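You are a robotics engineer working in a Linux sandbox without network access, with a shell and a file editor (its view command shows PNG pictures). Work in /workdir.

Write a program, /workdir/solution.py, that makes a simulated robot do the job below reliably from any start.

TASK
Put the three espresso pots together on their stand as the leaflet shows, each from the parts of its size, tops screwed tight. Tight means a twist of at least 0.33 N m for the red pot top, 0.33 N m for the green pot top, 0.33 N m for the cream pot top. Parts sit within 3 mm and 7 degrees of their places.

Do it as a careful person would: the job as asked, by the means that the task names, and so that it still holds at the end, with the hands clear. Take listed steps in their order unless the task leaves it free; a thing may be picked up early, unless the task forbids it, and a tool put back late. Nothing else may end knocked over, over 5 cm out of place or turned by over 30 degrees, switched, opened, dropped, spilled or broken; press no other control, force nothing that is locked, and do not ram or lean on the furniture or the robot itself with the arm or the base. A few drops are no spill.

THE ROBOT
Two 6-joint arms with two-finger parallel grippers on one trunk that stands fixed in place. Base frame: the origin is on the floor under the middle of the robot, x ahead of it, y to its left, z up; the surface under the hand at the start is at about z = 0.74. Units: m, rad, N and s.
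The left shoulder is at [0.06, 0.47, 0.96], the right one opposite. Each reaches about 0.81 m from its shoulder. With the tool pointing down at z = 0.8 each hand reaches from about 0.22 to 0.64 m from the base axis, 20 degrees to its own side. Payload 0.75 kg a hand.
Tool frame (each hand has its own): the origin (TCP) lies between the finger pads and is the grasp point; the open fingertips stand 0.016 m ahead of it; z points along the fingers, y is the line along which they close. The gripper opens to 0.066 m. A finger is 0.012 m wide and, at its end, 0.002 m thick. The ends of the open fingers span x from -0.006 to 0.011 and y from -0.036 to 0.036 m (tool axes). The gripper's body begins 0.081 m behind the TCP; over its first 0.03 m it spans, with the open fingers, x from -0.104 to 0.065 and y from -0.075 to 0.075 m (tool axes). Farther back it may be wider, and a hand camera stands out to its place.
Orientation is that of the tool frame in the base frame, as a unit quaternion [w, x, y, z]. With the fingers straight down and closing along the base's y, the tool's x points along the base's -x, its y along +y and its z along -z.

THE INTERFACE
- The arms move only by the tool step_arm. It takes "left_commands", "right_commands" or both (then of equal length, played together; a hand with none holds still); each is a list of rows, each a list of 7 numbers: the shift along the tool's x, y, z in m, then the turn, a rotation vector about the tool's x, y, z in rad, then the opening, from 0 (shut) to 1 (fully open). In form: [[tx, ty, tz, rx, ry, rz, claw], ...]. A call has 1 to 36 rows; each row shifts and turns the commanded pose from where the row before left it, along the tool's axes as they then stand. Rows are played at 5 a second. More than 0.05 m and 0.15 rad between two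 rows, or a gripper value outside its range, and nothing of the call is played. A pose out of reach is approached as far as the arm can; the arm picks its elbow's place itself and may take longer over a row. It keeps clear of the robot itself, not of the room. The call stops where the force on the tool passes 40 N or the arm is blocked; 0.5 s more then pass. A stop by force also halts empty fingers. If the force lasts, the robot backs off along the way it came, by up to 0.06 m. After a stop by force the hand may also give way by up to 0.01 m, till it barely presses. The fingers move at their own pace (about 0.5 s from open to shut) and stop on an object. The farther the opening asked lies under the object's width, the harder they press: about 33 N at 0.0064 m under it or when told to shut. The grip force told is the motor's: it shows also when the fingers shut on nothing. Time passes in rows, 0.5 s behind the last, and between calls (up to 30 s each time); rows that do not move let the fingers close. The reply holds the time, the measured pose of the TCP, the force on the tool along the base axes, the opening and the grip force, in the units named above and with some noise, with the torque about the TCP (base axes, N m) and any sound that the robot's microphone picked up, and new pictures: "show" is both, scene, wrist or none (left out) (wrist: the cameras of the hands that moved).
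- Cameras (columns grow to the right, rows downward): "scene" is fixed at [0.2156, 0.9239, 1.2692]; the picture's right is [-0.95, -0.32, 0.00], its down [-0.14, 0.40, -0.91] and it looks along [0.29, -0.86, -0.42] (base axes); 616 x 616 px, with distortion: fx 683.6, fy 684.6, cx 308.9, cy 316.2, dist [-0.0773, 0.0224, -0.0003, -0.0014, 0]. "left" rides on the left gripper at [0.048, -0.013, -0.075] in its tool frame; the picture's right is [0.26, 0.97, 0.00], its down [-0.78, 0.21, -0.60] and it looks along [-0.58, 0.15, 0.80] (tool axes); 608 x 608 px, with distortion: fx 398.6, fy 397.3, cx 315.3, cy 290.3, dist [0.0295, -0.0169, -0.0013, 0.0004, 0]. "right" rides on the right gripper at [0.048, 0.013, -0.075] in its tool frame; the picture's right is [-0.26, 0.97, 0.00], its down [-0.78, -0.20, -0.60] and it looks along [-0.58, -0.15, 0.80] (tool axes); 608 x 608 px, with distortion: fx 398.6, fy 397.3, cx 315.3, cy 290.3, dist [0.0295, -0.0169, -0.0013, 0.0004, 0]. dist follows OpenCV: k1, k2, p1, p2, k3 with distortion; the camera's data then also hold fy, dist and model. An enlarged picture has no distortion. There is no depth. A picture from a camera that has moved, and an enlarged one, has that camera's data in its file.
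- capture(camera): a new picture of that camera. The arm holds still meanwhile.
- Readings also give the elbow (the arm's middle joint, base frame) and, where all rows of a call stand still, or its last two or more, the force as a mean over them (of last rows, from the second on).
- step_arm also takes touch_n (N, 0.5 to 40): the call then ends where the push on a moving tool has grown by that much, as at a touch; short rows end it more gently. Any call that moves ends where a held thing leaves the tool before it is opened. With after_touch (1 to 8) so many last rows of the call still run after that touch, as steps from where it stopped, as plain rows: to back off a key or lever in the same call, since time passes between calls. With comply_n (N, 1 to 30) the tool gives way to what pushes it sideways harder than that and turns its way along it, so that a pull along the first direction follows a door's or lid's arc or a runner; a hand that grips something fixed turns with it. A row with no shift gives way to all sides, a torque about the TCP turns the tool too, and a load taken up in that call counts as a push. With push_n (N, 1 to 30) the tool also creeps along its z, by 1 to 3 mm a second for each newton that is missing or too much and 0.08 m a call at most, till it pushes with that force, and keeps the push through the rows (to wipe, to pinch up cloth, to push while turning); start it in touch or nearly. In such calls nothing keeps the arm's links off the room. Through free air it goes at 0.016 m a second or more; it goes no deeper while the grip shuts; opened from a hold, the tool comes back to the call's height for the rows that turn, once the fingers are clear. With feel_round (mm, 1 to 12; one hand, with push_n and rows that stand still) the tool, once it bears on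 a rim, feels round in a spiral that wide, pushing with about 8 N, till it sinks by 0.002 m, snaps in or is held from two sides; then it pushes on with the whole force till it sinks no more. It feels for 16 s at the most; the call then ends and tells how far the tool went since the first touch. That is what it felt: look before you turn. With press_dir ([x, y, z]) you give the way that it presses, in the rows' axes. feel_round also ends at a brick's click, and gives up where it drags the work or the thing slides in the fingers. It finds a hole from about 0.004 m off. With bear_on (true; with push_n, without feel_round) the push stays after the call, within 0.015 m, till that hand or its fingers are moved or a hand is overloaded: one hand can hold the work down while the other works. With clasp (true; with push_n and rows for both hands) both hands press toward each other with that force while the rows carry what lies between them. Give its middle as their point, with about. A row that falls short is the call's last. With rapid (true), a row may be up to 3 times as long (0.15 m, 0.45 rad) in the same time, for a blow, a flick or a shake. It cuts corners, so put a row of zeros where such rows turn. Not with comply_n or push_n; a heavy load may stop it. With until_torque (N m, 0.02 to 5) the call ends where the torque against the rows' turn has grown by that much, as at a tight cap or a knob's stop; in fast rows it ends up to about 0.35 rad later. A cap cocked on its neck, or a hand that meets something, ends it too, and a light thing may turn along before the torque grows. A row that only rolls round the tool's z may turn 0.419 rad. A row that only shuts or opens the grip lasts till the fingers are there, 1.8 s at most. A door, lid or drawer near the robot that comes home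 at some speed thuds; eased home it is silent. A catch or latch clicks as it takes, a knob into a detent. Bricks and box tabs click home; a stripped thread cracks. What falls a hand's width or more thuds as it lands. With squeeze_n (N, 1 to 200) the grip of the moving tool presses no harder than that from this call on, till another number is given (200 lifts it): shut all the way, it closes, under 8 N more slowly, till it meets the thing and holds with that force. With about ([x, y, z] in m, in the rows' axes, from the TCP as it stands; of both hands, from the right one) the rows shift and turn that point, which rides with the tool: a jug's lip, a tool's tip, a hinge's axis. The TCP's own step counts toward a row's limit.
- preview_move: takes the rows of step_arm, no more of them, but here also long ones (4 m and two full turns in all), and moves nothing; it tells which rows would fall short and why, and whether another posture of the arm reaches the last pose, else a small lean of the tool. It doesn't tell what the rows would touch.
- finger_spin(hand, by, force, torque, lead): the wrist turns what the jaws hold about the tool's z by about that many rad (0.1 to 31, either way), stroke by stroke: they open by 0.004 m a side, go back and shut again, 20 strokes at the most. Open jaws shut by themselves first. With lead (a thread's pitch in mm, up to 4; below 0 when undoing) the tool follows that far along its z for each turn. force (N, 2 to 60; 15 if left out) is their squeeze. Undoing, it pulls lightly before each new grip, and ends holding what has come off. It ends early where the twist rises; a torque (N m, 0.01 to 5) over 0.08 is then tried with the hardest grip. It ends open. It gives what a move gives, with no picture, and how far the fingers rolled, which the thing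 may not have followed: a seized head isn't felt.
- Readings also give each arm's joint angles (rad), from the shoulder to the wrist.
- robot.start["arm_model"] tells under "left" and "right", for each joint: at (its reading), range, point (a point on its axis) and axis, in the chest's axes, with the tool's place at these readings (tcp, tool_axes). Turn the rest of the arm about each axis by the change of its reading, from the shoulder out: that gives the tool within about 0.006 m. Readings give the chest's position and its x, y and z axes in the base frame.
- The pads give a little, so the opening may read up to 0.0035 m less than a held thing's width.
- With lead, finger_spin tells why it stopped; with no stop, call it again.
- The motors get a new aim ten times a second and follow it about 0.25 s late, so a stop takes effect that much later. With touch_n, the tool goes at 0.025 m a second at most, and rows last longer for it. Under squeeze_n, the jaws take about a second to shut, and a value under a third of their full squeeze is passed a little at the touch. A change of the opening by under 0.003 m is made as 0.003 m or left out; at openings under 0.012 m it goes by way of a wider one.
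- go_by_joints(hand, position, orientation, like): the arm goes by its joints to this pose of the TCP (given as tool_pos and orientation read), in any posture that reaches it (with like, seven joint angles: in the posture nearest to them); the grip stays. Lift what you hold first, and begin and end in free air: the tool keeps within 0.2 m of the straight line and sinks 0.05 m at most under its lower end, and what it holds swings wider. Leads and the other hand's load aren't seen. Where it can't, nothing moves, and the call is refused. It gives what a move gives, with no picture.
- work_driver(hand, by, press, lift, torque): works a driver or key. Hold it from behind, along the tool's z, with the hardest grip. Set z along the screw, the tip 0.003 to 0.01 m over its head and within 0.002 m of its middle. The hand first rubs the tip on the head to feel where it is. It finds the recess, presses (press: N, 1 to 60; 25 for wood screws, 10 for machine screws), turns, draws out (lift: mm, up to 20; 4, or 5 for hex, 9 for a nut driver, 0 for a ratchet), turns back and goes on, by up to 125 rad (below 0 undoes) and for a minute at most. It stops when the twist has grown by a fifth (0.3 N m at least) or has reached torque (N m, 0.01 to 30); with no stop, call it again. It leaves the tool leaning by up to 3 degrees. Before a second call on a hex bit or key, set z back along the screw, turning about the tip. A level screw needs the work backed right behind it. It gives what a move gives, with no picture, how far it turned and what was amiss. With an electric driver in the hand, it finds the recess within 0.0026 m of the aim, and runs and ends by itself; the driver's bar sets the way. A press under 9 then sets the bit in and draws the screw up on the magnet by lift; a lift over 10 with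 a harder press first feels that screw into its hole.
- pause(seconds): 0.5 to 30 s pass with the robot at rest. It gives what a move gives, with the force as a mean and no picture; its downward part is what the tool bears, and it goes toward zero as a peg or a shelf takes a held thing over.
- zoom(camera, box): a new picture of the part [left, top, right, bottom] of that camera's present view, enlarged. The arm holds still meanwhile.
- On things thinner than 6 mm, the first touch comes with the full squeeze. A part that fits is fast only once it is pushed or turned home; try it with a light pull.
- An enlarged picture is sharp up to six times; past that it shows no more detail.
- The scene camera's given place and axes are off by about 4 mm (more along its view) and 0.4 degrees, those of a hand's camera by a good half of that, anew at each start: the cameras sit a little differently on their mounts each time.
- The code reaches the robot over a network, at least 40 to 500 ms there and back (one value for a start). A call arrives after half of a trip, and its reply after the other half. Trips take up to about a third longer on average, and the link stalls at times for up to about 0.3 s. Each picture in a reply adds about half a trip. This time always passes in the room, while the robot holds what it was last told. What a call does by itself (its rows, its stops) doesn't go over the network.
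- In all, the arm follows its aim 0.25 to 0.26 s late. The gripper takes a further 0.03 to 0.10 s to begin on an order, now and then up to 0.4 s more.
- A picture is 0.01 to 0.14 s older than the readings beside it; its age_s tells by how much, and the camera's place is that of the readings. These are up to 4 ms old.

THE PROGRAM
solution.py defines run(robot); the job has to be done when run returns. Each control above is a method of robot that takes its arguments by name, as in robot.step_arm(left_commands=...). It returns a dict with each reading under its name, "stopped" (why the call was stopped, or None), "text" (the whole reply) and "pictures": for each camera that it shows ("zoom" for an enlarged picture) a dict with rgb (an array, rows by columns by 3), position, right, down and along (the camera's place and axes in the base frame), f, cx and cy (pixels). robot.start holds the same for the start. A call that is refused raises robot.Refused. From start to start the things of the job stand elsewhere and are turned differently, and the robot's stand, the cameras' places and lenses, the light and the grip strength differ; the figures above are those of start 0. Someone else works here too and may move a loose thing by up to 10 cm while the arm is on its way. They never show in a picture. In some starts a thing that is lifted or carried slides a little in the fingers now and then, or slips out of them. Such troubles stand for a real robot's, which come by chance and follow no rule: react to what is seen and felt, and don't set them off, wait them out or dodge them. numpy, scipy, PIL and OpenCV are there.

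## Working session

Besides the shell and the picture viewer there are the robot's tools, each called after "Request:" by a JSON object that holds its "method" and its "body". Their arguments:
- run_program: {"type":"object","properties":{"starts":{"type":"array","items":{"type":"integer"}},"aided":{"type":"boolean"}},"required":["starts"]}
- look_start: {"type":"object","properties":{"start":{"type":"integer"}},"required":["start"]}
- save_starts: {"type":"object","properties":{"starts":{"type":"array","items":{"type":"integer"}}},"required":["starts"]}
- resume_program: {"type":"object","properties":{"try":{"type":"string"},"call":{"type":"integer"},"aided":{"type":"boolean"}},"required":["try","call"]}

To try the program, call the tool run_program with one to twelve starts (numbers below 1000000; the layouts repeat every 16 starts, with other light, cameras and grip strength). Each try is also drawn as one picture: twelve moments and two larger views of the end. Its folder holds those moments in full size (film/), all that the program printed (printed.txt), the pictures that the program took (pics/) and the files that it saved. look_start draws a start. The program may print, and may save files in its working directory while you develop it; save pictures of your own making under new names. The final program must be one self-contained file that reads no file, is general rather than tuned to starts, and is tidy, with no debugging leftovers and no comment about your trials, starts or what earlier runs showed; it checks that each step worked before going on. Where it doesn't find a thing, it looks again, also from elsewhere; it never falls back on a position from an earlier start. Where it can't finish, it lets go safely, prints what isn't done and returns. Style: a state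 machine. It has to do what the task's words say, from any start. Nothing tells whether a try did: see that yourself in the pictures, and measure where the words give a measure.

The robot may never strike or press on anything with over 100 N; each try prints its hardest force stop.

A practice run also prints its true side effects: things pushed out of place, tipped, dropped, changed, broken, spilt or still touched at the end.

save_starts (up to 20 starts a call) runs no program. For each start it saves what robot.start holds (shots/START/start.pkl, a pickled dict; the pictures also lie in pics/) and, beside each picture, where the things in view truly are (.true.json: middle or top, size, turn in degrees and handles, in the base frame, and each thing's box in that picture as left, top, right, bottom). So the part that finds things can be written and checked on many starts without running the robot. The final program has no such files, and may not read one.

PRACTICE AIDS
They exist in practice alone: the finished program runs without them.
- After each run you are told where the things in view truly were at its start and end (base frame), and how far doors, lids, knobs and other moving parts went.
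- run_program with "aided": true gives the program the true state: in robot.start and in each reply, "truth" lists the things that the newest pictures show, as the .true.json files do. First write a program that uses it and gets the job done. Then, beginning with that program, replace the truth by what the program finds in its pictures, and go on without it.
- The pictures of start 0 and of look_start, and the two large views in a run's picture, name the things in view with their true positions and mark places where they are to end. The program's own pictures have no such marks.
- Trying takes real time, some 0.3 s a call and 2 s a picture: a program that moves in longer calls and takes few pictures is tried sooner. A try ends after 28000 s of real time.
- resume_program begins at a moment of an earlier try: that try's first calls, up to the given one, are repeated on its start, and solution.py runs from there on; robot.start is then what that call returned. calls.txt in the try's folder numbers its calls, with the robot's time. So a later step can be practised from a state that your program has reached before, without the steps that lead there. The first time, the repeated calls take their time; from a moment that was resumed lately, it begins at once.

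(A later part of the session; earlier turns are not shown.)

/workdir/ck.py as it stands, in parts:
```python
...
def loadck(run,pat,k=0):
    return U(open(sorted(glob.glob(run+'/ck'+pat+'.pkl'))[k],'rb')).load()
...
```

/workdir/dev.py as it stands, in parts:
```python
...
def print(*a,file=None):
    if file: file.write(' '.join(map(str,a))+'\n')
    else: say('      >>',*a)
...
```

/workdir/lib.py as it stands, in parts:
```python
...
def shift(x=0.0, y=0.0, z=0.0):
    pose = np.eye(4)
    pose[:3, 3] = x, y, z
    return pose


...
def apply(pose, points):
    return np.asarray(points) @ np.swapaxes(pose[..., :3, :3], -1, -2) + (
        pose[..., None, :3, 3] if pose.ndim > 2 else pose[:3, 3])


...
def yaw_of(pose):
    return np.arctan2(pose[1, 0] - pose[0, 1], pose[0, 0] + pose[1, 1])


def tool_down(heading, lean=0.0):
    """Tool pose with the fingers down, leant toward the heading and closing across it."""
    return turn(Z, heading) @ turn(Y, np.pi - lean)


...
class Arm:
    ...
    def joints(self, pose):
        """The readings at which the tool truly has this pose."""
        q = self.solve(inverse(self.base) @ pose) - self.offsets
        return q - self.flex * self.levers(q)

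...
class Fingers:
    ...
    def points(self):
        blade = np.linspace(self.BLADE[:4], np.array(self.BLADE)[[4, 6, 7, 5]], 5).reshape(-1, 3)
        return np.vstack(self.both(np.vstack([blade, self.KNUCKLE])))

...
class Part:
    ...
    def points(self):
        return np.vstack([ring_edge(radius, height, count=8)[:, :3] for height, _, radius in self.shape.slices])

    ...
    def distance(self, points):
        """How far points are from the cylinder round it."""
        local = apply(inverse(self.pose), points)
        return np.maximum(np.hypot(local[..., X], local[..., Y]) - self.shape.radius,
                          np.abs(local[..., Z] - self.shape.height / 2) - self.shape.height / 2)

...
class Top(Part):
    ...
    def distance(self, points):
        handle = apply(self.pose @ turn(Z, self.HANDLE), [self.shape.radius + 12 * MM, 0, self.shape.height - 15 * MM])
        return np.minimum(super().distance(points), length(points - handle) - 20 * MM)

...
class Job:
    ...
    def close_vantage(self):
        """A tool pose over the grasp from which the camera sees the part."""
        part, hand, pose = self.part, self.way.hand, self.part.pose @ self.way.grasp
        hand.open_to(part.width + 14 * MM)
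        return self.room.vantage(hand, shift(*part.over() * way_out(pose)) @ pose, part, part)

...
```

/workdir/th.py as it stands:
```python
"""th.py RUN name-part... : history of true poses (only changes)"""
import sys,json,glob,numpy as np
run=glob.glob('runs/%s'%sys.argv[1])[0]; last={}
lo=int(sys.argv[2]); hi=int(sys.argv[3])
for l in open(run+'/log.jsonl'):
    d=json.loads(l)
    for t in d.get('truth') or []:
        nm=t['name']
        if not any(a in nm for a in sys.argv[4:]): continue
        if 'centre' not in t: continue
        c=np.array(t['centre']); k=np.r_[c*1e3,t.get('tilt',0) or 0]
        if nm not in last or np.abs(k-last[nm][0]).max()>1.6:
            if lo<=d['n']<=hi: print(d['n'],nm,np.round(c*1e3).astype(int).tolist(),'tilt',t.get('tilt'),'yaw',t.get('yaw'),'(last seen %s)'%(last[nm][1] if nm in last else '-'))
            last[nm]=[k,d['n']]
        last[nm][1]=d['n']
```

View /workdir/v/a.png

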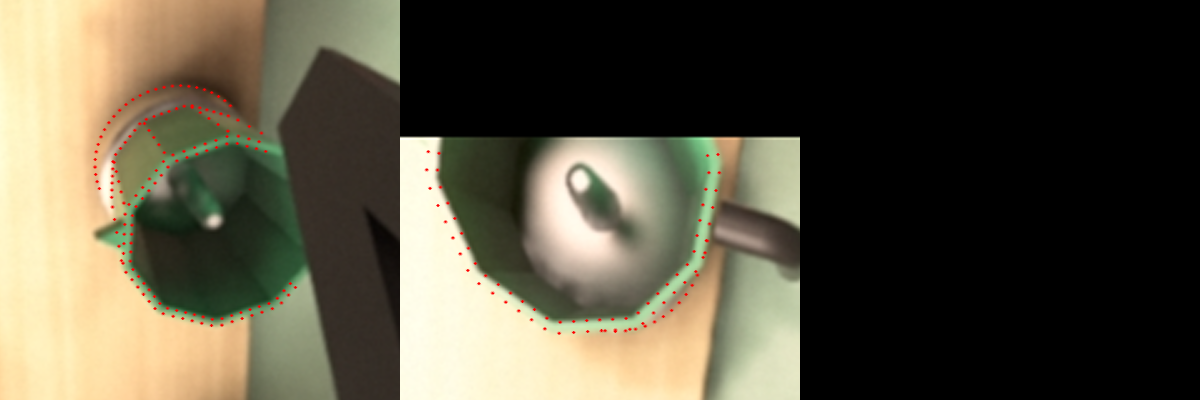

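```bash
cd /workdir; ls runs/048_start57 | grep '^p02[2-4]'; sed -n 228,236p runs/048_start57/calls.txt | cut -c1-200; python3 - <<'E'
import json
for l in open('runs/048_start57/log.jsonl'):
    d=json.loads(l)
    if 227<=d['n']<=234: print(d['n'],d['call'],d['kw'],d.get('time_s'),d.get('left_tool_pos'),d.get('right_tool_pos'),d.get('text'))
E
python3 fo.py 048_start57 232 234 236 154 969 971
```

```text
p0229_left.pkl
p0232_right.pkl
p0234_right.pkl
p0236_right.pkl
p0238_right.pkl
p0240_right.pkl
p0242_right.pkl
p0245_left.pkl
p0247_left.pkl
228 347.9 s step_arm
229 348.3 s zoom
230 353.9 s step_arm
231 358.4 s step_arm
232 358.7 s zoom
233 362.1 s step_arm
234 362.4 s capture
235 364.4 s step_arm
236 364.8 s capture
227 step_arm {'left_commands': 4} 345.8 [0.622, 0.0552, 0.861] [0.3048, -0.4654, 1.0289] None
228 step_arm {'left_commands': 6} 347.9 [0.571, 0.0791, 0.8683] [0.3047, -0.4654, 1.029] None
229 zoom {'camera': 'left', 'box': [177, 0, 505, 328]} None None None None
230 step_arm {'left_commands': 16} 353.9 [0.3003, 0.4784, 1.0296] [0.3048, -0.4656, 1.0291] None
231 step_arm {'right_commands': 17} 358.4 [0.2986, 0.4786, 1.0288] [0.6249, -0.1093, 0.8314] None
232 zoom {'camera': 'right', 'box': [89, 11, 357, 279]} None None None None
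233 step_arm {'right_commands': 10} 362.1 [0.2981, 0.4786, 1.0286] [0.5117, -0.1078, 0.9582] None
234 capture {'camera': 'right'} None None None None
```

View /workdir/v/a.png

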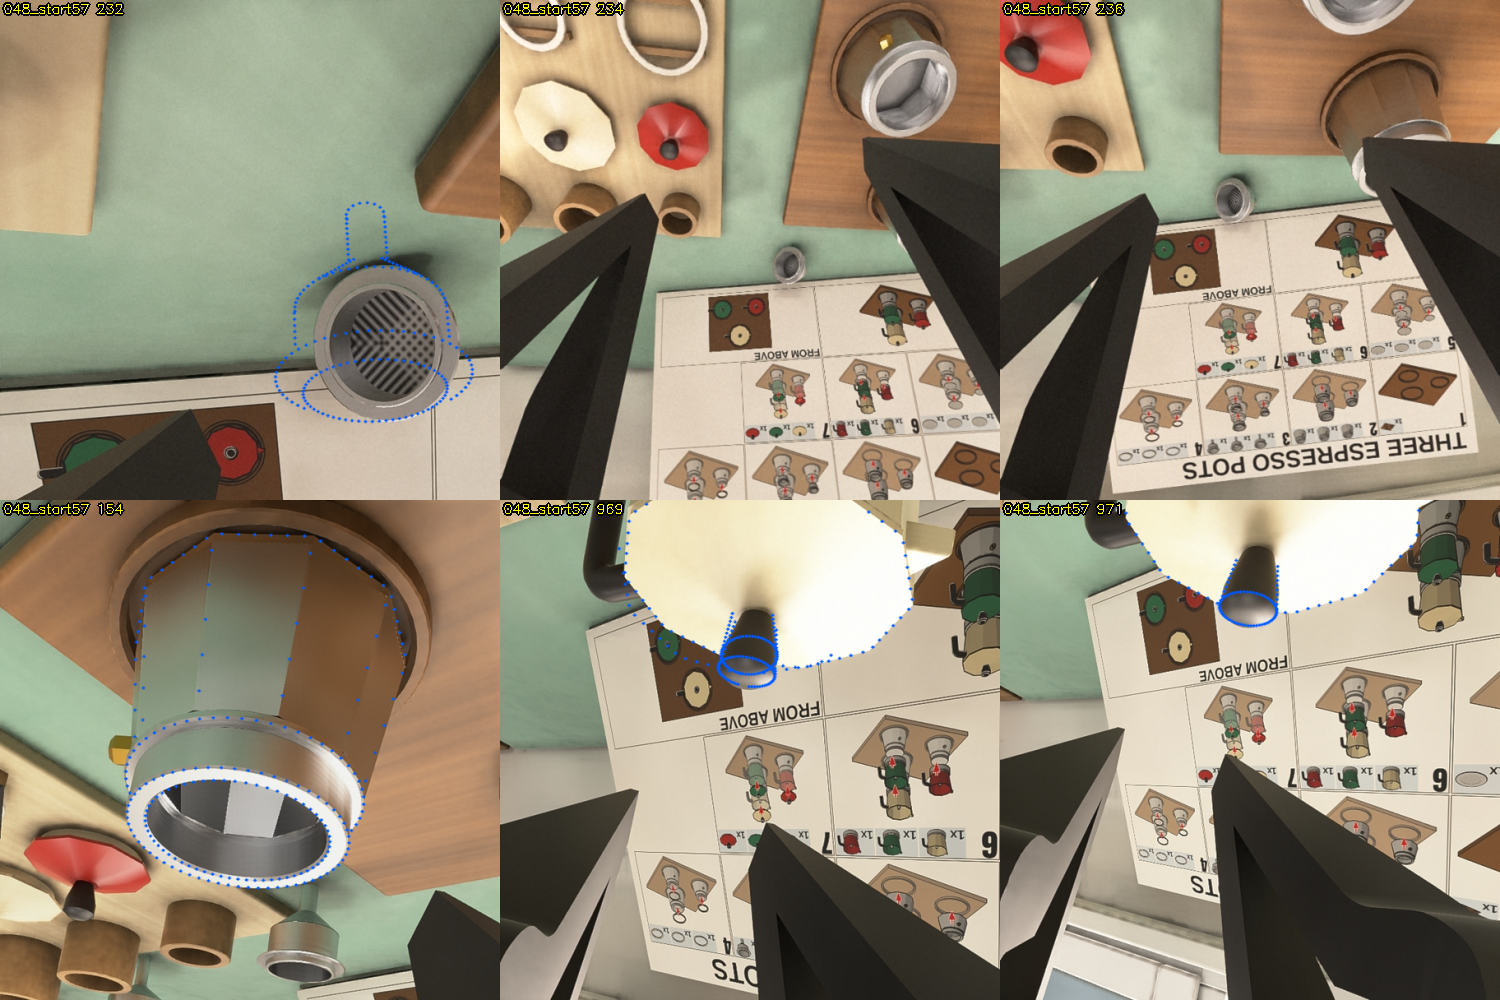

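```bash
cd /workdir; cat ck.py; cat > t_a.py <<'E'
from ck import *
n,T,job=loadck('048_start57/ck0229_approach.pkl')
room=job.room; hand=job.way.hand; part=job.part
pose=job.close_vantage()
hand.q=hand.joints(shift(0.3,-0.47,1.03)@tool_down(0))
path=room.path(hand,pose); P=hand.pose(path)
pts=np.vstack([hand.points(),room.BODY])
print(np.round(part.distance(apply(P,pts)).min(1)*1e3))
print(room.leaflet[:3,3], yaw_of(room.leaflet))
E
python3 t_a.py; cat runs/048_start57/printed.txt; tail -c 600 runs/048_start57/calls.txt
```

```text
from fo import *
class U(pickle.Unpickler):
    def persistent_load(s,i): return None if i=='robot' else np.zeros((608,608,3),np.uint8) if i=='blank' else globals()[i[4:]]
    def find_class(s,m,n): return globals()[n] if n in globals() and not m.startswith('numpy') else super().find_class(m,n)
def loadck(run,pat,k=0):
    return U(open(sorted(glob.glob(run+'/ck'+pat+'.pkl'))[k],'rb')).load()
def picnums(run): return sorted(int(p.split('/p')[-1][:4]) for p in glob.glob(run+'/p[0-9][0-9][0-9][0-9]_*.pkl'))
def surveyviews(run,count=20):
    n=loadck(run,'*_survey')[0]
    return [viewof(run,k) for k in [k for k in picnums(run) if k>n][:count]]
def mm(v): return np.round(np.asarray(v)*1e3,1).tolist()
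arm
945 1929.4 s step_arm
946 1930.5 s step_arm
947 1931.6 s step_arm
948 1933.8 s step_arm
949 1935.4 s step_arm
950 1942.1 s step_arm
951 1942.5 s zoom
952 1943.2 s zoom
953 1945.9 s step_arm
954 1946.3 s zoom
955 1947.5 s step_arm
956 1948.6 s step_arm
957 1949.7 s step_arm
958 1951.0 s step_arm
959 1952.0 s step_arm
960 1953.1 s step_arm
961 1954.2 s step_arm
962 1955.3 s step_arm
963 1956.3 s step_arm
964 1957.4 s step_arm
965 1958.5 s step_arm
966 1960.0 s step_arm
967 1961.7 s step_arm
968 1963.9 s step_arm
969 1964.2 s zoom
970 1966.9 s step_arm
971 1967.2 s zoom
972 1971.8 s step_armTraceback (most recent call last):
  File "/workdir/t_a.py", line 2, in <module>
    n,T,job=loadck('048_start57/ck0229_approach.pkl')
            ~~~~~~^^^^^^^^^^^^^^^^^^^^^^^^^^^^^^^^^^^
TypeError: loadck() missing 1 required positional argument: 'pat'
```

```bash
cd /workdir; sed -i "s#loadck('048_start57/ck0229_approach.pkl')#loadck('runs/048_start57','0229_approach')#" t_a.py; python3 t_a.py; python3 - <<'E'
import json
for l in open('runs/048_start57/log.jsonl'):
    d=json.loads(l)
    if d['n'] in(1,77,230):
        for t in d['truth']: print(d['n'],t)
        print()
E
```

```text
[400. 400. 400. 400. 400. 400. 400. 395. 379. 363. 347. 339. 335. 330. 317. 301. 289. 273. 256. 239. 226. 209. 193. 176. 159. 142. 128. 117. 104.  94.  84.  74.  62.  52.  41.  30.  27.  27.  27.
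  27.  27.  27.]
[ 0.779 -0.018  0.74 ] 0.1747787642700649
1 {'name': 'pot stand', 'centre': [0.575, 0.061, 0.749], 'size': [0.25, 0.217, 0.018], 'yaw': -90.0, 'tilt': 0, 'foot_top_z': [0.74, 0.758]}
1 {'name': 'small pot boiler', 'centre': [0.566, 0.261, 0.773], 'size': [0.061, 0.064, 0.05], 'yaw': 130.0, 'tilt': 0, 'foot_top_z': [0.748, 0.798]}
1 {'name': 'small coffee basket', 'centre': [0.679, -0.105, 0.763], 'size': [0.044, 0.044, 0.046], 'yaw': -106.0, 'tilt': 0, 'foot_top_z': [0.74, 0.786]}
1 {'name': 'small gasket', 'centre': [0.508, -0.26, 0.757], 'size': [0.045, 0.045, 0.004], 'yaw': -90.0, 'tilt': 0, 'foot_top_z': [0.755, 0.758]}
1 {'name': 'small filter disc', 'centre': [0.428, -0.348, 0.757], 'size': [0.045, 0.045, 0.004], 'yaw': -90.0, 'tilt': 0, 'foot_top_z': [0.755, 0.759]}
1 {'name': 'red pot lid', 'centre': [0.59, -0.172, 0.764], 'size': [0.062, 0.059, 0.033], 'yaw': -90.0, 'tilt': 0, 'foot_top_z': [0.748, 0.781]}
1 {'name': 'medium pot boiler', 'centre': [0.683, 0.308, 0.777], 'size': [0.068, 0.072, 0.058], 'yaw': -11.0, 'tilt': 0, 'foot_top_z': [0.748, 0.806]}
1 {'name': 'medium coffee basket', 'centre': [0.732, -0.29, 0.767], 'size': [0.052, 0.052, 0.054], 'yaw': 46.0, 'tilt': 0, 'foot_top_z': [0.74, 0.794]}
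1 {'name': 'medium gasket', 'centre': [0.508, -0.348, 0.757], 'size': [0.053, 0.053, 0.004], 'yaw': -90.0, 'tilt': 0, 'foot_top_z': [0.755, 0.758]}
1 {'name': 'medium filter disc', 'centre': [0.428, -0.172, 0.757], 'size': [0.053, 0.053, 0.004], 'yaw': -90.0, 'tilt': 0, 'foot_top_z': [0.755, 0.759]}
1 {'name': 'green pot lid', 'centre': [0.587, -0.467, 0.756], 'size': [0.07, 0.067, 0.033], 'yaw': 66.0, 'tilt': 0, 'foot_top_z': [0.74, 0.773]}
1 {'name': 'large pot boiler', 'centre': [0.4, 0.105, 0.773], 'size': [0.076, 0.08, 0.066], 'yaw': -177.0, 'tilt': 0, 'foot_top_z': [0.74, 0.806]}
1 {'name': 'large coffee basket', 'centre': [0.759, -0.474, 0.771], 'size': [0.06, 0.06, 0.062], 'yaw': -140.0, 'tilt': 0, 'foot_top_z': [0.74, 0.802]}
1 {'name': 'large gasket', 'centre': [0.508, -0.172, 0.757], 'size': [0.061, 0.061, 0.004], 'yaw': -90.0, 'tilt': 0, 'foot_top_z': [0.755, 0.758]}
1 {'name': 'large filter disc', 'centre': [0.428, -0.26, 0.757], 'size': [0.061, 0.061, 0.004], 'yaw': -90.0, 'tilt': 0, 'foot_top_z': [0.755, 0.759]}
1 {'name': 'cream pot lid', 'centre': [0.59, -0.26, 0.764], 'size': [0.078, 0.074, 0.033], 'yaw': -90.0, 'tilt': 0, 'foot_top_z': [0.748, 0.781]}

77 {'name': 'pot stand', 'centre': [0.575, 0.061, 0.749], 'size': [0.25, 0.217, 0.018], 'yaw': -90.0, 'tilt': 0, 'foot_top_z': [0.74, 0.758]}
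77 {'name': 'small pot boiler', 'centre': [0.566, 0.261, 0.773], 'size': [0.061, 0.064, 0.05], 'yaw': 130.0, 'tilt': 0, 'foot_top_z': [0.748, 0.798]}
77 {'name': 'small coffee basket', 'centre': [0.679, -0.105, 0.763], 'size': [0.044, 0.044, 0.046], 'yaw': -106.0, 'tilt': 0, 'foot_top_z': [0.74, 0.786]}
77 {'name': 'small gasket', 'centre': [0.508, -0.26, 0.757], 'size': [0.045, 0.045, 0.004], 'yaw': -90.0, 'tilt': 0, 'foot_top_z': [0.755, 0.758]}
77 {'name': 'small filter disc', 'centre': [0.428, -0.348, 0.757], 'size': [0.045, 0.045, 0.004], 'yaw': -90.0, 'tilt': 0, 'foot_top_z': [0.755, 0.759]}
77 {'name': 'red pot lid', 'centre': [0.59, -0.172, 0.764], 'size': [0.062, 0.059, 0.033], 'yaw': -90.0, 'tilt': 0, 'foot_top_z': [0.748, 0.781]}
77 {'name': 'medium pot boiler', 'centre': [0.683, 0.308, 0.777], 'size': [0.068, 0.072, 0.058], 'yaw': -11.0, 'tilt': 0, 'foot_top_z': [0.748, 0.806]}
77 {'name': 'medium coffee basket', 'centre': [0.732, -0.29, 0.767], 'size': [0.052, 0.052, 0.054], 'yaw': 46.0, 'tilt': 0, 'foot_top_z': [0.74, 0.794]}
77 {'name': 'medium gasket', 'centre': [0.508, -0.348, 0.757], 'size': [0.053, 0.053, 0.004], 'yaw': -90.0, 'tilt': 0, 'foot_top_z': [0.755, 0.758]}
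77 {'name': 'medium filter disc', 'centre': [0.428, -0.172, 0.757], 'size': [0.053, 0.053, 0.004], 'yaw': -90.0, 'tilt': 0, 'foot_top_z': [0.755, 0.759]}
77 {'name': 'green pot lid', 'centre': [0.587, -0.467, 0.756], 'size': [0.07, 0.067, 0.033], 'yaw': 66.0, 'tilt': 0, 'foot_top_z': [0.74, 0.773]}
77 {'name': 'large pot boiler', 'centre': [0.4, 0.105, 0.773], 'size': [0.076, 0.08, 0.066], 'yaw': -177.0, 'tilt': 0, 'foot_top_z': [0.74, 0.806]}
77 {'name': 'large coffee basket', 'centre': [0.759, -0.474, 0.771], 'size': [0.06, 0.06, 0.062], 'yaw': -140.0, 'tilt': 0, 'foot_top_z': [0.74, 0.802]}
77 {'name': 'large gasket', 'centre': [0.508, -0.172, 0.757], 'size': [0.061, 0.061, 0.004], 'yaw': -90.0, 'tilt': 0, 'foot_top_z': [0.755, 0.758]}
77 {'name': 'large filter disc', 'centre': [0.428, -0.26, 0.757], 'size': [0.061, 0.061, 0.004], 'yaw': -90.0, 'tilt': 0, 'foot_top_z': [0.755, 0.759]}
77 {'name': 'cream pot lid', 'centre': [0.59, -0.26, 0.764], 'size': [0.078, 0.074, 0.033], 'yaw': -90.0, 'tilt': 0, 'foot_top_z': [0.748, 0.781]}

230 {'name': 'pot stand', 'centre': [0.575, 0.061, 0.749], 'size': [0.25, 0.217, 0.018], 'yaw': -90.0, 'tilt': 0, 'foot_top_z': [0.74, 0.758]}
230 {'name': 'small pot boiler', 'centre': [0.52, 0.134, 0.777], 'size': [0.061, 0.064, 0.05], 'yaw': 109.0, 'tilt': 0, 'foot_top_z': [0.752, 0.802]}
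230 {'name': 'small coffee basket', 'centre': [0.679, -0.105, 0.763], 'size': [0.044, 0.044, 0.046], 'yaw': -106.0, 'tilt': 0, 'foot_top_z': [0.74, 0.786]}
230 {'name': 'small gasket', 'centre': [0.508, -0.26, 0.757], 'size': [0.045, 0.045, 0.004], 'yaw': -90.0, 'tilt': 0, 'foot_top_z': [0.755, 0.758]}
230 {'name': 'small filter disc', 'centre': [0.428, -0.348, 0.757], 'size': [0.045, 0.045, 0.004], 'yaw': -90.0, 'tilt': 0, 'foot_top_z': [0.755, 0.759]}
230 {'name': 'red pot lid', 'centre': [0.59, -0.172, 0.764], 'size': [0.062, 0.059, 0.033], 'yaw': -90.0, 'tilt': 0, 'foot_top_z': [0.748, 0.781]}
230 {'name': 'medium pot boiler', 'centre': [0.523, -0.007, 0.781], 'size': [0.068, 0.072, 0.058], 'yaw': -52.0, 'tilt': 0, 'foot_top_z': [0.752, 0.81]}
230 {'name': 'medium coffee basket', 'centre': [0.732, -0.29, 0.767], 'size': [0.052, 0.052, 0.054], 'yaw': 46.0, 'tilt': 0, 'foot_top_z': [0.74, 0.794]}
230 {'name': 'medium gasket', 'centre': [0.508, -0.348, 0.757], 'size': [0.053, 0.053, 0.004], 'yaw': -90.0, 'tilt': 0, 'foot_top_z': [0.755, 0.758]}
230 {'name': 'medium filter disc', 'centre': [0.428, -0.172, 0.757], 'size': [0.053, 0.053, 0.004], 'yaw': -90.0, 'tilt': 0, 'foot_top_z': [0.755, 0.759]}
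230 {'name': 'green pot lid', 'centre': [0.587, -0.467, 0.756], 'size': [0.07, 0.067, 0.033], 'yaw': 66.0, 'tilt': 0, 'foot_top_z': [0.74, 0.773]}
230 {'name': 'large pot boiler', 'centre': [0.63, 0.062, 0.785], 'size': [0.076, 0.08, 0.066], 'yaw': 127.0, 'tilt': 0, 'foot_top_z': [0.752, 0.818]}
230 {'name': 'large coffee basket', 'centre': [0.759, -0.474, 0.771], 'size': [0.06, 0.06, 0.062], 'yaw': -140.0, 'tilt': 0, 'foot_top_z': [0.74, 0.802]}
230 {'name': 'large gasket', 'centre': [0.508, -0.172, 0.757], 'size': [0.061, 0.061, 0.004], 'yaw': -90.0, 'tilt': 0, 'foot_top_z': [0.755, 0.758]}
230 {'name': 'large filter disc', 'centre': [0.428, -0.26, 0.757], 'size': [0.061, 0.061, 0.004], 'yaw': -90.0, 'tilt': 0, 'foot_top_z': [0.755, 0.759]}
230 {'name': 'cream pot lid', 'centre': [0.59, -0.26, 0.764], 'size': [0.078, 0.074, 0.033], 'yaw': -90.0, 'tilt': 0, 'foot_top_z': [0.748, 0.781]}
```

```bash
cd /workdir; awk '($1>=97&&$1<=116)||($1>=132&&$1<=150)||($1>=170&&$1<=177)||($1>=378&&$1<=392)||($1>=890&&$1<=908)' runs/048_start57/inch.txt
```

```text
98 want [0.2, 0.6, -2.6] got [-0.8, 0.5, -2.2] dq [0.0, 1.5, 0.0, 0.0, 0.0, 28.5] [-2.6, 0.8, 2.3]
99 want [1.1, 0.1, -0.4] got [0.3, 0.9, -0.9] dq [0.0, 0.0, 0.0, 8.8, -3.2, -39.6] [2.3, -1.9, 3.1]
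100 want [0.8, -0.8, 0.5] got [-0.2, 0.4, -1.1] dq [0.0, 0.0, 0.0, 0.0, -4.5, -3.0] [-8.0, 5.0, 2.4]
101 want [1.1, -1.2, 1.6] got [2.5, -1.1, 0.6] dq [0.0, 0.0, 0.0, 0.0, -6.3, -9.0] [-1.1, 0.8, 2.8]
102 want [-1.5, -0.1, 1.1] got [-0.6, 0.0, -2.7] dq [0.0, 4.4, 0.0, -6.6, 0.0, 0.0] [-7.6, 6.1, 1.4]
103 want [-0.8, -0.1, 3.7] got [-0.4, -1.4, -0.5] dq [0.0, 1.5, 0.0, -4.5, 0.0, 22.1] [-6.7, 5.4, 2.1]
104 want [-0.4, 1.3, 4.2] got [-1.8, 2.1, -0.9] dq [0.0, 0.0, 0.0, 0.0, 8.4, 35.3] [-5.0, 3.6, 1.4]
105 want [1.4, -0.7, 5.2] got [1.3, -0.9, 0.3] dq [0.0, 0.0, 0.0, 0.0, -10.2, 10.1] [-3.0, 1.3, 1.7]
106 want [0.1, 0.2, 4.9] got [0.3, 0.5, -0.3] dq [0.0, 0.0, 0.0, 7.3, 0.0, -54.1] [-9.9, 7.1, -0.2]
107 want [-0.3, -0.3, 5.2] got [0.2, 0.6, -0.1] dq [0.0, 0.0, 0.0, 0.0, 0.0, -18.1] [-4.8, 3.9, 1.7]
108 want [-0.4, -0.9, 5.3] got [-1.0, -1.4, -0.1] dq [0.0, 0.0, 0.0, -9.0, 0.0, 30.8] [-3.3, 2.3, 1.4]
109 want [0.5, 0.5, 5.4] got [2.0, 1.0, -0.1] dq [0.0, 0.0, 0.0, 5.8, 0.0, 0.0] [0.5, -1.3, 1.9]
110 want [-1.4, -0.5, 5.5] got [-1.0, 0.5, -0.3] dq [0.0, 0.0, 0.0, -8.2, 7.2, 0.0] [-5.1, 4.3, 0.5]
111 want [-0.4, -1.0, 5.8] got [-2.0, -1.5, -0.3] dq [0.0, 0.0, 0.0, -4.9, 0.0, 0.0] [-2.2, 1.0, 1.1]
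112 want [1.6, 0.6, -3.0] got [2.7, 0.7, 0.2] dq [0.0, 6.1, 0.0, 9.3, -12.5, 0.0] [-0.7, 0.5, 2.8]
113 want [-1.1, -0.1, -3.0] got [-0.5, -0.2, -2.6] dq [0.0, 4.6, 0.0, 0.0, 0.0, -43.4] [-1.7, 1.2, 4.3]
114 want [-0.6, 0.0, -3.0] got [0.3, 0.1, 0.0] dq [0.0, 4.0, 0.0, 0.0, 0.0, -12.4] [-8.8, 7.9, 5.5]
115 want [-0.9, -0.1, -3.0] got [0.3, -0.4, -0.4] dq [0.0, 4.3, 0.0, -8.8, 0.0, 48.5] [2.6, -0.6, 6.4]
133 want [1.9, -1.3, 0.8] got [2.1, -1.7, 1.6] dq [0.0, 0.0, 0.0, 0.0, -10.0, 3.7] [-4.1, 3.4, 2.7]
134 want [-0.2, 0.4, -0.8] got [0.8, -0.4, 0.2] dq [0.0, 2.1, 0.0, 0.0, 0.0, 2.6] [-2.5, 2.3, 3.4]
135 want [-1.0, 0.8, -1.0] got [-1.8, 2.2, -5.2] dq [0.0, 5.2, 0.0, 0.0, 0.0, -9.2] [-13.6, 14.7, 0.8]
136 want [0.8, -1.4, 4.2] got [1.3, -1.7, 0.9] dq [0.0, 0.0, 0.0, 0.0, -7.6, -15.1] [-9.3, 10.4, 2.6]
137 want [-0.5, 0.3, 3.3] got [0.6, -0.4, 0.3] dq [0.0, 1.4, 0.0, 0.0, 0.0, 0.0] [-3.1, 2.4, 3.2]
138 want [-1.1, 0.8, 3.0] got [-1.9, 1.7, -2.7] dq [0.0, 0.0, 0.0, 0.0, 9.7, 0.0] [-12.6, 11.5, 1.3]
139 want [0.8, -0.9, 5.6] got [-0.5, -0.2, 0.3] dq [0.0, 0.0, -3.8, 0.0, 0.0, 0.0] [-15.5, 14.0, 1.3]
140 want [1.3, -0.7, 5.4] got [2.1, -1.3, 1.3] dq [0.0, 0.0, 0.0, 0.0, -10.3, 11.7] [-7.4, 7.2, 2.2]
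141 want [-0.8, 0.6, 4.1] got [0.4, 0.7, -0.2] dq [0.0, 0.0, 0.0, 0.0, 8.3, 0.0] [-8.8, 8.6, 0.7]
142 want [-1.2, -0.1, 4.3] got [-1.0, -0.7, -0.0] dq [0.0, 0.0, 0.0, -5.3, 3.2, 0.0] [-7.4, 7.4, 1.6]
143 want [-0.2, 0.6, 4.3] got [-1.1, 0.4, -0.9] dq [0.0, 0.0, 0.0, 0.0, 2.8, 9.7] [-8.4, 8.1, 0.4]
144 want [0.9, 0.2, 5.2] got [0.8, 0.8, -0.1] dq [0.0, 0.0, 0.0, 0.0, 0.0, 20.8] [-7.3, 7.1, 1.3]
145 want [0.1, -0.6, 5.3] got [0.4, 0.0, 0.1] dq [0.0, 0.0, 0.0, -8.2, 0.0, 23.3] [-6.5, 7.2, 1.1]
146 want [-0.3, -0.6, 5.3] got [-0.3, -0.3, 0.0] dq [0.0, 0.0, 0.0, 0.0, 0.0, -19.8] [1.1, -1.6, 1.7]
147 want [0.0, -0.2, -3.0] got [-0.1, -0.2, -0.4] dq [0.0, 5.6, 0.0, 0.0, -10.3, -9.3] [-6.9, 6.0, 2.4]
148 want [0.1, -0.1, -3.0] got [1.7, -1.7, 0.9] dq [0.0, 5.5, 0.0, 0.0, -5.8, -4.5] [-7.7, 7.9, 5.1]
149 want [-1.5, 1.6, -3.0] got [0.1, 0.0, -0.1] dq [0.0, 3.2, 0.0, 0.0, 11.3, 10.4] [-2.2, 2.1, 6.6]
171 want [1.8, 0.9, 1.4] got [1.5, 0.7, 1.0] dq [0.0, 0.0, 0.0, -10.1, -8.2, 0.0] [-11.3, -14.5, 3.2]
172 want [0.4, 0.2, -3.0] got [1.9, -0.7, -2.5] dq [0.0, 5.9, 0.0, -3.3, -6.7, 0.0] [-10.8, -12.4, 3.2]
173 want [-1.6, 0.9, -3.0] got [-1.2, 1.1, -2.7] dq [0.0, 4.1, 0.0, 0.0, 0.0, 49.5] [-10.4, -11.3, 2.7]
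174 want [-0.4, -0.3, -3.0] got [0.2, 0.4, -1.3] dq [0.0, 3.7, 0.0, 0.0, 0.0, 3.0] [-6.9, -7.7, 4.1]
175 want [-0.6, -0.7, -3.0] got [0.8, 0.5, 0.6] dq [0.0, 4.5, 0.0, 0.0, 0.0, 0.0] [-14.6, -15.7, 5.1]
176 want [-1.4, -1.2, -3.0] got [0.3, -0.7, -0.2] dq [0.0, 4.5, 0.0, 21.1, 0.0, -70.8] [-11.5, -12.8, 7.0]
379 want [0.6, 1.1, -1.8] got [1.5, 2.0, 0.5] dq [0.0, 4.5, 0.0, 6.5, -9.2, -6.0] [2.4, 0.4, 4.0]
380 want [-0.9, -0.9, -2.3] got [-1.7, -0.2, -4.4] dq [0.0, 4.2, 0.0, 0.0, 0.0, 28.8] [-1.2, -1.1, 4.8]
381 want [0.8, -0.7, 2.1] got [0.4, 0.2, -0.0] dq [0.0, 0.0, 0.0, -10.1, 0.0, -15.1] [-2.5, -3.2, 3.7]
382 want [0.4, -0.9, 2.2] got [-0.0, -0.4, -0.1] dq [0.0, 0.0, 0.0, -7.8, 0.0, 12.7] [-4.8, -3.3, 5.2]
383 want [0.5, -0.5, 2.3] got [0.1, 0.0, 0.1] dq [0.0, 0.0, 0.0, -5.5, 0.0, 0.0] [-9.0, -9.2, 4.1]
384 want [0.4, -0.5, 2.2] got [1.7, -0.3, 0.6] dq [0.0, 0.0, 0.0, -5.4, 0.0, 0.0] [4.2, 3.2, 4.5]
385 want [-1.3, -0.3, 1.6] got [-1.1, -0.8, -0.6] dq [0.0, 0.0, 0.0, 5.8, 9.8, 0.0] [-7.1, -6.0, 5.2]
386 want [-0.2, 0.6, 2.2] got [-0.0, 0.0, 0.1] dq [0.0, 0.0, 0.0, 4.9, 0.0, -16.5] [-0.3, -1.2, 5.8]
387 want [-0.2, 0.5, 2.1] got [-0.1, 0.6, 0.2] dq [0.0, 0.0, 0.0, 4.5, 0.0, -9.3] [-2.6, -3.3, 3.5]
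388 want [-0.2, -0.1, 1.9] got [-0.2, -0.2, -0.2] dq [0.0, 0.0, 0.0, 0.0, 0.0, 11.0] [-3.5, -2.5, 5.2]
389 want [0.1, 0.1, 2.1] got [0.1, 0.1, -0.0] dq [0.0, 0.0, 0.0, 0.0, 0.0, -10.0] [4.3, 2.8, 5.1]
390 want [-0.0, -0.0, 2.1] got [0.0, 0.0, 0.0] dq [0.0, 0.0, 0.0, 0.0, 0.0, -0.2] [3.6, 2.9, 5.5]
391 want [-0.1, -0.0, 2.1] got [0.0, 0.0, 0.0] dq [0.0, 0.0, 0.0, 0.0, 0.0, 5.8] [-6.0, -6.8, 4.1]
392 want [-0.1, -0.0, 2.1] got [-0.0, 0.0, 0.1] dq [0.0, 0.0, 0.0, 0.0, 0.0, 1.8] [-5.0, -5.3, 4.1]
891 want [2.3, 2.3, 4.9] got [2.2, 0.5, 1.0] dq [0.0, 0.0, 0.0, 0.0, -16.7, -11.5] [-12.5, -13.7, -0.1]
892 want [0.1, 1.8, 3.9] got [2.6, 2.5, 1.8] dq [0.0, 0.0, 0.0, 6.5, -7.2, 0.0] [-3.1, -4.1, 2.3]
893 want [-2.5, -0.7, 2.1] got [-2.5, 1.6, -0.5] dq [0.0, 0.0, 0.0, 9.2, 15.0, 0.0] [-2.6, -2.1, 0.5]
894 want [0.0, -2.3, 2.7] got [-0.9, -2.5, -1.5] dq [0.0, 0.0, 0.0, -11.7, 8.1, 0.0] [-3.3, -3.8, 0.5]
895 want [1.0, 0.2, 4.1] got [0.9, -0.4, -0.1] dq [0.0, 0.0, 0.0, -3.6, -8.4, 0.0] [-4.1, -3.6, 2.1]
896 want [0.0, 0.6, 4.2] got [1.4, -0.4, 0.3] dq [0.0, 0.0, 0.0, 0.0, -2.5, 18.2] [-4.2, -4.8, 2.2]
897 want [-1.3, 1.1, 3.9] got [-1.4, 1.2, -0.1] dq [0.0, 0.0, 0.0, 16.2, 0.0, -28.8] [-4.6, -5.0, 0.2]
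898 want [0.0, -0.1, 4.0] got [-0.2, 0.3, -0.3] dq [0.0, 0.0, 0.0, 0.0, 0.0, -3.0] [-4.0, -5.1, 0.3]
899 want [0.2, -0.4, 4.3] got [-0.5, 0.1, -0.2] dq [0.0, 0.0, 0.0, 0.0, 0.0, -15.7] [-2.6, -2.3, 1.3]
900 want [0.8, -0.5, 4.5] got [1.3, -0.7, 0.0] dq [0.0, 0.0, 0.0, -11.8, 0.0, 33.0] [-2.9, -3.2, 2.3]
901 want [-0.5, 0.2, 4.4] got [0.1, 0.5, 0.1] dq [0.0, 0.0, 0.0, 0.0, 0.0, 19.2] [-7.3, -7.0, -0.3]
902 want [-0.7, -0.2, 4.3] got [-1.9, -0.2, -1.1] dq [0.0, 0.0, 0.0, 7.0, 6.5, -24.3] [-6.5, -6.4, -0.9]
903 want [1.2, -0.0, 5.4] got [0.9, 0.9, 0.7] dq [0.0, 0.0, 0.0, -7.9, -8.4, 0.0] [-0.9, 0.2, 3.6]
904 want [0.3, -0.9, 4.7] got [1.7, -0.9, 0.2] dq [0.0, 0.0, 0.0, -5.4, 0.0, 0.0] [-0.1, -1.4, 2.0]
905 want [-1.4, -0.1, -3.0] got [-0.7, 0.8, -0.4] dq [0.0, 3.9, 0.0, 0.0, 7.8, 45.2] [1.2, 0.4, 2.1]
906 want [-0.7, -0.9, -3.0] got [-1.2, -2.0, -2.5] dq [0.0, 3.9, 0.0, 0.0, 3.8, -11.0] [-8.6, -8.0, 0.7]
907 want [0.6, 1.1, -3.0] got [0.1, 0.1, -2.0] dq [0.0, 6.2, 0.0, 0.0, -12.7, 8.7] [-8.2, -8.3, 2.1]
```

```bash
cd /workdir; grep -h "settled" runs/048_start5[17]/dev.txt runs/043_*/dev.txt | grep -v unsettled | awk '{print $4}' | sort | uniq -c; grep -h " settled" runs/048_start5[17]/dev.txt | cut -c1-100; cat runs/048_start51/dev.txt | grep -n "small lid" | head
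```

```text
     84 False
    118 True
      settled 96 101 True [0.4, -0.3, -2.2]
      settled 123 131 True [0.4, 0.4, -2.6]
      settled 154 162 True [0.5, 0.2, -2.4]
      settled 185 191 True [-0.4, -0.2, -0.0]
      settled 211 212 True [0.0, 0.3, -0.7]
      settled 230 244 False [0.0, 0.3, -4.6]
      settled 258 272 False [0.2, -0.2, -3.8]
      settled 296 300 True [0.0, -0.0, -1.7]
      settled 439 445 True [0.2, -0.4, -0.3]
      settled 734 742 True [-0.1, 0.1, -2.5]
      settled 765 766 True [-0.1, 0.1, -1.1]
      settled 785 786 True [-0.3, -0.1, -1.6]
      settled 997 1011 False [0.9, -0.3, 3.8]
      settled 97 111 False [-1.6, -0.6, -6.1]
      settled 132 146 False [-0.0, 0.2, -5.3]
      settled 170 171 True [-0.4, -0.2, -0.4]
      settled 194 197 True [0.2, 0.3, -2.3]
      settled 219 219 True [0.1, -0.3, 1.8]
      settled 268 271 True [-0.2, 0.1, -0.7]
      settled 289 290 True [-0.2, -0.1, -1.9]
      settled 311 315 True [-0.3, 0.2, -1.7]
      settled 378 392 False [0.0, 0.1, -2.0]
      settled 406 409 True [0.1, 0.1, 0.5]
      settled 434 435 True [0.3, 0.2, 0.5]
      settled 455 458 True [0.1, -0.1, 0.4]
      settled 475 476 True [0.2, 0.3, -1.0]
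      settled 501 504 True [0.0, -0.1, -0.1]
      settled 522 526 True [0.3, 0.2, -1.8]
      settled 720 728 True [-0.2, -0.5, -0.4]
      settled 890 904 False [1.4, 0.1, -4.5]
      settled 929 930 True [-0.4, 0.0, -0.8]
      settled 954 959 True [-0.2, 0.3, -0.1]
217:979 == approach small lid left cost 0.51 final True pitch 0.60 at [288.6, -55.0, 739.4]
218:      examined 981 small lid n134 sup 0.60 [-0.7, 0.5, 1.6] tilt 0.1
223:      held_fit 994 small lid n83 sup 0.56 [-0.4, 0.6, -0.4] tilt 0.1
226:      held_fit 997 small lid n83 sup 0.57 [0.0, -0.0, -0.0] tilt 0.2
230:      placed_fit 1019 small lid n134 sup 0.33 [-0.6, -0.4, -0.8] tilt 1.0
231:      examined 1019 small lid n111 sup 0.40 [8.0, -8.2, -5.2] tilt 12.7
232:      >> The small lid does not sit well.
234:1019 == approach small lid left cost 0.66 final True pitch 0.60 at [561.1, 55.3, 845.7]
235:      examined 1021 small lid n111 sup 0.37 [-5.2, 3.6, 4.3] tilt 9.7
236:      >> The small lid is not where it was.
```

```bash
cd /workdir; sed -n 205,245p runs/048_start51/dev.txt | cut -c1-330; awk '($1>=997&&$1<=1018)' runs/048_start51/inch.txt; python3 th.py 048_start51 780 1030 "red pot" ; python3 fo.py 048_start51 978 994 995 997 1019 1021
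```

```text
      sink 786 793 [-0.3, -1.5, 3.8] q [-0.64  0.8   1.02 -0.04  0.93 -0.48]
795   verify
      placed_fit 797 small top n196 sup 0.75 [0.1, -2.0, 0.1] tilt 0.1
      offset [0.0, -1.9, -0.0] choose True False TRUE [-8.0, 4.0, 0.0] tilt 0 yaw 150.0 (0)
797 == enter small top
      examined 799 small top n181 sup 0.79 [0.2, 0.0, 0.9] tilt 0.3
      way left [0.38 0.65 0.42] span 34.4 of 36.1 q [-0.77  0.78  1.15  0.47  0.69 -0.85]
      fz 14/15/21:1:39,0 14/15/22:1:39,0 14/15/21:1:38,0 14/15/20:1:37,0 14/13/19:1:37,0 14/16/20:1:35,0 14/17/24:1:34,0 14/15/22:1:32,0 14/17/23:1:32,0 14/15/22:1:31,0 17/17/23:1:30,0 20/20/25:1:30,0 23/22/27:1:29,0 23/22/27:1:29,0 23/22/27:2:27,0 23/24/31:2:11,0 23/25/32:2:-28,0 23/23/30:2:-74,0 26/27/33:2:-119,0 26/27/35:2:-1
      twists [0.24, 0.22, 0.16, 0.16, 0.25, 0.09, 0.18, 0.19, 0.14, 0.2, 0.15, 0.14, 0.17, 0.2, 0.21, 0.36, 0.4, 0.38, 0.4, 0.45, 0.41, 0.6, 0.41] turned 19.3
975   leave
      examined 979 small top n188 sup 0.75 [1.0, -0.7, -0.4] tilt 0.3
      offset [0.7, -2.7, -4.5] choose True True TRUE [-8.0, 3.0, -5.0] tilt 0 yaw 161.0 (0)
979 == approach small lid left cost 0.51 final True pitch 0.60 at [288.6, -55.0, 739.4]
      examined 981 small lid n134 sup 0.60 [-0.7, 0.5, 1.6] tilt 0.1
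981   take
      unsettled 982 987 [-0.4, 0.3, 4.2, 0.2, -7.1, 12.2]
      open 13.6 of 15.0
992   carry
      held_fit 994 small lid n83 sup 0.56 [-0.4, 0.6, -0.4] tilt 0.1
      seat_fit 995 small top n126 sup 0.63 [-0.0, 0.1, -0.2] tilt 0.1
995   lower
      held_fit 997 small lid n83 sup 0.57 [0.0, -0.0, -0.0] tilt 0.2
      settled 997 1011 False [0.9, -0.3, 3.8]
      sink 1011 1015 [-0.5, -3.1, 15.3] q [-0.68  0.69  1.17 -0.02  0.67 -0.08]
1017   verify
      placed_fit 1019 small lid n134 sup 0.33 [-0.6, -0.4, -0.8] tilt 1.0
      examined 1019 small lid n111 sup 0.40 [8.0, -8.2, -5.2] tilt 12.7
      >> The small lid does not sit well.
      offset [8.0, -8.2, -5.2] choose False True TRUE [9.0, -3.0, 3.0] tilt 7 yaw 127.0 (0)
1019 == approach small lid left cost 0.66 final True pitch 0.60 at [561.1, 55.3, 845.7]
      examined 1021 small lid n111 sup 0.37 [-5.2, 3.6, 4.3] tilt 9.7
      >> The small lid is not where it was.
      !! locate None open 28.6
1021   locate
1028   survey
      cpu 20 s
      missing ['medium gasket', 'large gasket', 'small lid'] bare 77
1110   survey
      cpu 18 s
      missing ['medium gasket', 'large gasket', 'small lid'] bare 77
1192   finish
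998 want [1.7, 2.8, 4.1] got [1.6, 2.6, -1.5] dq [0.0, 0.0, 0.0, 25.4, 0.0, -26.4] [-14.4, 11.3, -1.1]
999 want [0.1, 0.3, 5.5] got [1.1, 0.4, 0.3] dq [0.0, 0.0, 0.0, 0.0, 0.0, 14.5] [-4.0, 2.2, 2.8]
1000 want [-0.9, -0.1, 5.3] got [-0.2, -0.2, -0.2] dq [0.0, 0.0, 0.0, 0.0, 6.9, -33.8] [-8.6, 6.1, -0.7]
1001 want [-0.7, 0.1, 5.5] got [-0.1, 0.3, -0.2] dq [0.0, 0.0, 0.0, -7.2, 2.6, 25.3] [0.4, 0.7, 2.8]
1002 want [-0.7, -0.2, 5.7] got [-1.0, -1.0, -0.3] dq [0.0, 0.0, 0.0, -5.4, 0.0, 14.6] [-0.7, -0.3, 2.0]
1003 want [0.3, 0.8, 6.0] got [0.9, 1.5, -0.3] dq [0.0, 0.0, 0.0, 7.2, 0.0, 0.0] [-9.2, 6.5, 0.1]
1004 want [-0.6, -0.6, 6.3] got [-1.0, -0.2, -0.5] dq [0.0, 0.0, 0.0, -6.7, 0.0, -9.6] [-8.7, 7.5, 0.1]
1005 want [0.4, -0.4, 6.8] got [0.8, -0.6, 11.0] dq [0.0, -55.1, 0.0, 0.0, 0.0, 0.0] [10.2, -8.5, -4.7]
1006 want [-0.4, 0.2, -4.2] got [0.3, -0.3, 2.0] dq [0.0, 0.0, 0.0, 0.0, 2.4, -3.8] [13.1, -9.8, -2.8]
1007 want [-0.7, 0.4, -6.3] got [-2.3, 1.3, -11.5] dq [0.0, 56.7, 0.0, 0.0, 0.0, -2.9] [-6.1, 5.7, 1.8]
1008 want [1.6, -0.8, 5.3] got [2.0, -0.9, 0.1] dq [0.0, 0.0, 0.0, 0.0, -13.0, 17.5] [-10.9, 9.1, 0.8]
1009 want [-0.4, 0.0, 5.2] got [0.5, -0.8, 0.1] dq [0.0, 0.0, 0.0, 0.0, 0.0, -13.3] [-1.9, 0.0, 4.0]
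1010 want [-0.9, 0.8, 5.1] got [-1.5, 1.0, -1.4] dq [0.0, 0.0, 0.0, 0.0, 9.7, 6.7] [-11.3, 10.3, 0.5]
1011 want [0.6, -0.2, 6.5] got [1.5, -0.4, 10.3] dq [0.0, -55.0, 0.0, 0.0, 0.0, 8.9] [11.4, -9.7, -1.7]
1012 want [-0.9, 0.3, -3.0] got [-0.3, -0.0, 1.0] dq [0.0, 0.0, 4.1, 0.0, 0.0, -20.1] [6.9, -5.0, -3.6]
1013 want [-0.6, 0.3, -3.0] got [-0.3, -0.1, -0.3] dq [0.0, 0.0, 3.5, 0.0, 0.0, -5.7] [15.7, -13.3, -1.3]
1014 want [-0.2, 0.4, -3.0] got [-0.4, 0.6, -1.2] dq [0.0, 0.0, 2.8, 0.0, 0.0, 9.8] [16.7, -13.3, -1.3]
781 red pot top [293, 369, 797] tilt 2 yaw 92.0 (last seen 780)
782 red pot top [544, 68, 862] tilt 2 yaw 152.0 (last seen 781)
784 red pot top [544, 67, 846] tilt 2 yaw 151.0 (last seen 783)
786 red pot top [543, 68, 841] tilt 2 yaw 150.0 (last seen 785)
787 red pot top [543, 69, 837] tilt 2 yaw 152.0 (last seen 786)
790 red pot top [544, 69, 831] tilt 2 yaw 154.0 (last seen 789)
794 red pot top [543, 66, 830] tilt 0 yaw 150.0 (last seen 793)
812 red pot top [548, 71, 829] tilt 0 yaw 101.0 (last seen 811)
819 red pot top [555, 69, 829] tilt 0 yaw 54.0 (last seen 818)
827 red pot top [559, 63, 828] tilt 0 yaw 7.0 (last seen 826)
834 red pot top [556, 56, 828] tilt 0 yaw -40.0 (last seen 833)
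841 red pot top [550, 53, 828] tilt 0 yaw -87.0 (last seen 840)
848 red pot top [543, 55, 828] tilt 0 yaw -135.0 (last seen 847)
855 red pot top [541, 62, 827] tilt 0 yaw 178.0 (last seen 854)
862 red pot top [544, 68, 827] tilt 0 yaw 129.0 (last seen 861)
869 red pot top [552, 70, 827] tilt 0 yaw 83.0 (last seen 868)
877 red pot top [558, 66, 826] tilt 0 yaw 37.0 (last seen 876)
884 red pot top [559, 60, 826] tilt 0 yaw -10.0 (last seen 883)
892 red pot top [554, 54, 826] tilt 0 yaw -59.0 (last seen 891)
899 red pot top [547, 53, 825] tilt 0 yaw -106.0 (last seen 898)
906 red pot top [541, 59, 825] tilt 0 yaw -154.0 (last seen 905)
913 red pot top [541, 66, 825] tilt 0 yaw 157.0 (last seen 912)
920 red pot top [547, 70, 824] tilt 0 yaw 111.0 (last seen 919)
921 red pot top [549, 69, 825] tilt 1 yaw 109.0 (last seen 920)
922 red pot top [548, 71, 825] tilt 0 yaw 109.0 (last seen 921)
928 red pot top [554, 71, 824] tilt 0 yaw 68.0 (last seen 927)
935 red pot top [559, 65, 824] tilt 0 yaw 22.0 (last seen 934)
943 red pot top [558, 58, 824] tilt 0 yaw -24.0 (last seen 942)
950 red pot top [553, 53, 824] tilt 0 yaw -69.0 (last seen 949)
958 red pot top [546, 53, 824] tilt 0 yaw -115.0 (last seen 957)
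966 red pot top [541, 61, 825] tilt 2 yaw -163.0 (last seen 965)
968 red pot top [540, 59, 825] tilt 0 yaw -165.0 (last seen 967)
972 red pot top [541, 61, 825] tilt 0 yaw -167.0 (last seen 971)
973 red pot top [542, 65, 824] tilt 0 yaw 161.0 (last seen 972)
974 red pot top [544, 63, 825] tilt 1 yaw 161.0 (last seen 973)
992 red pot lid [287, -56, 776] tilt 1 yaw 70.0 (last seen 991)
993 red pot lid [500, 33, 894] tilt 0 yaw 125.0 (last seen 992)
996 red pot lid [550, 58, 873] tilt 0 yaw 125.0 (last seen 995)
998 red pot lid [552, 61, 871] tilt 0 yaw 126.0 (last seen 997)
1005 red pot lid [552, 61, 881] tilt 0 yaw 125.0 (last seen 1004)
1006 red pot lid [552, 61, 883] tilt 0 yaw 125.0 (last seen 1005)
1007 red pot lid [551, 62, 871] tilt 1 yaw 126.0 (last seen 1006)
1009 red pot lid [553, 60, 871] tilt 0 yaw 125.0 (last seen 1008)
1010 red pot lid [551, 61, 870] tilt 1 yaw 125.0 (last seen 1009)
1011 red pot lid [553, 61, 881] tilt 0 yaw 125.0 (last seen 1010)
1015 red pot lid [551, 58, 881] tilt 1 yaw 126.0 (last seen 1014)
1016 red pot lid [552, 61, 870] tilt 7 yaw 126.0 (last seen 1015)Traceback (most recent call last):
  File "/workdir/fo.py", line 22, in <module>
    ims.append(overlay(run,int(a),F)); lab.append(run[5:]+' '+a)
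               ~~~~~~~^^^^^^^^^^^^^^
  File "/workdir/fo.py", line 13, in overlay
    v=viewof(run,n); im=v.rgb.copy()
  File "/workdir/fo.py", line 10, in viewof
    p=loadpic(glob.glob(run+'/p%04d_*.pkl'%n)[0]); v=View(p,p['pose']); v.cover([apply(p['tool'],h) for h in Fingers(p['opening']).hulls()]); v.tool=p['tool']; v.q=p['q']; v.side=p['side']; v.opening=p['opening']; return v
              ~~~~~~~~~~~~~~~~~~~~~~~~~~~~~~~^^^
IndexError: list index out of range
```

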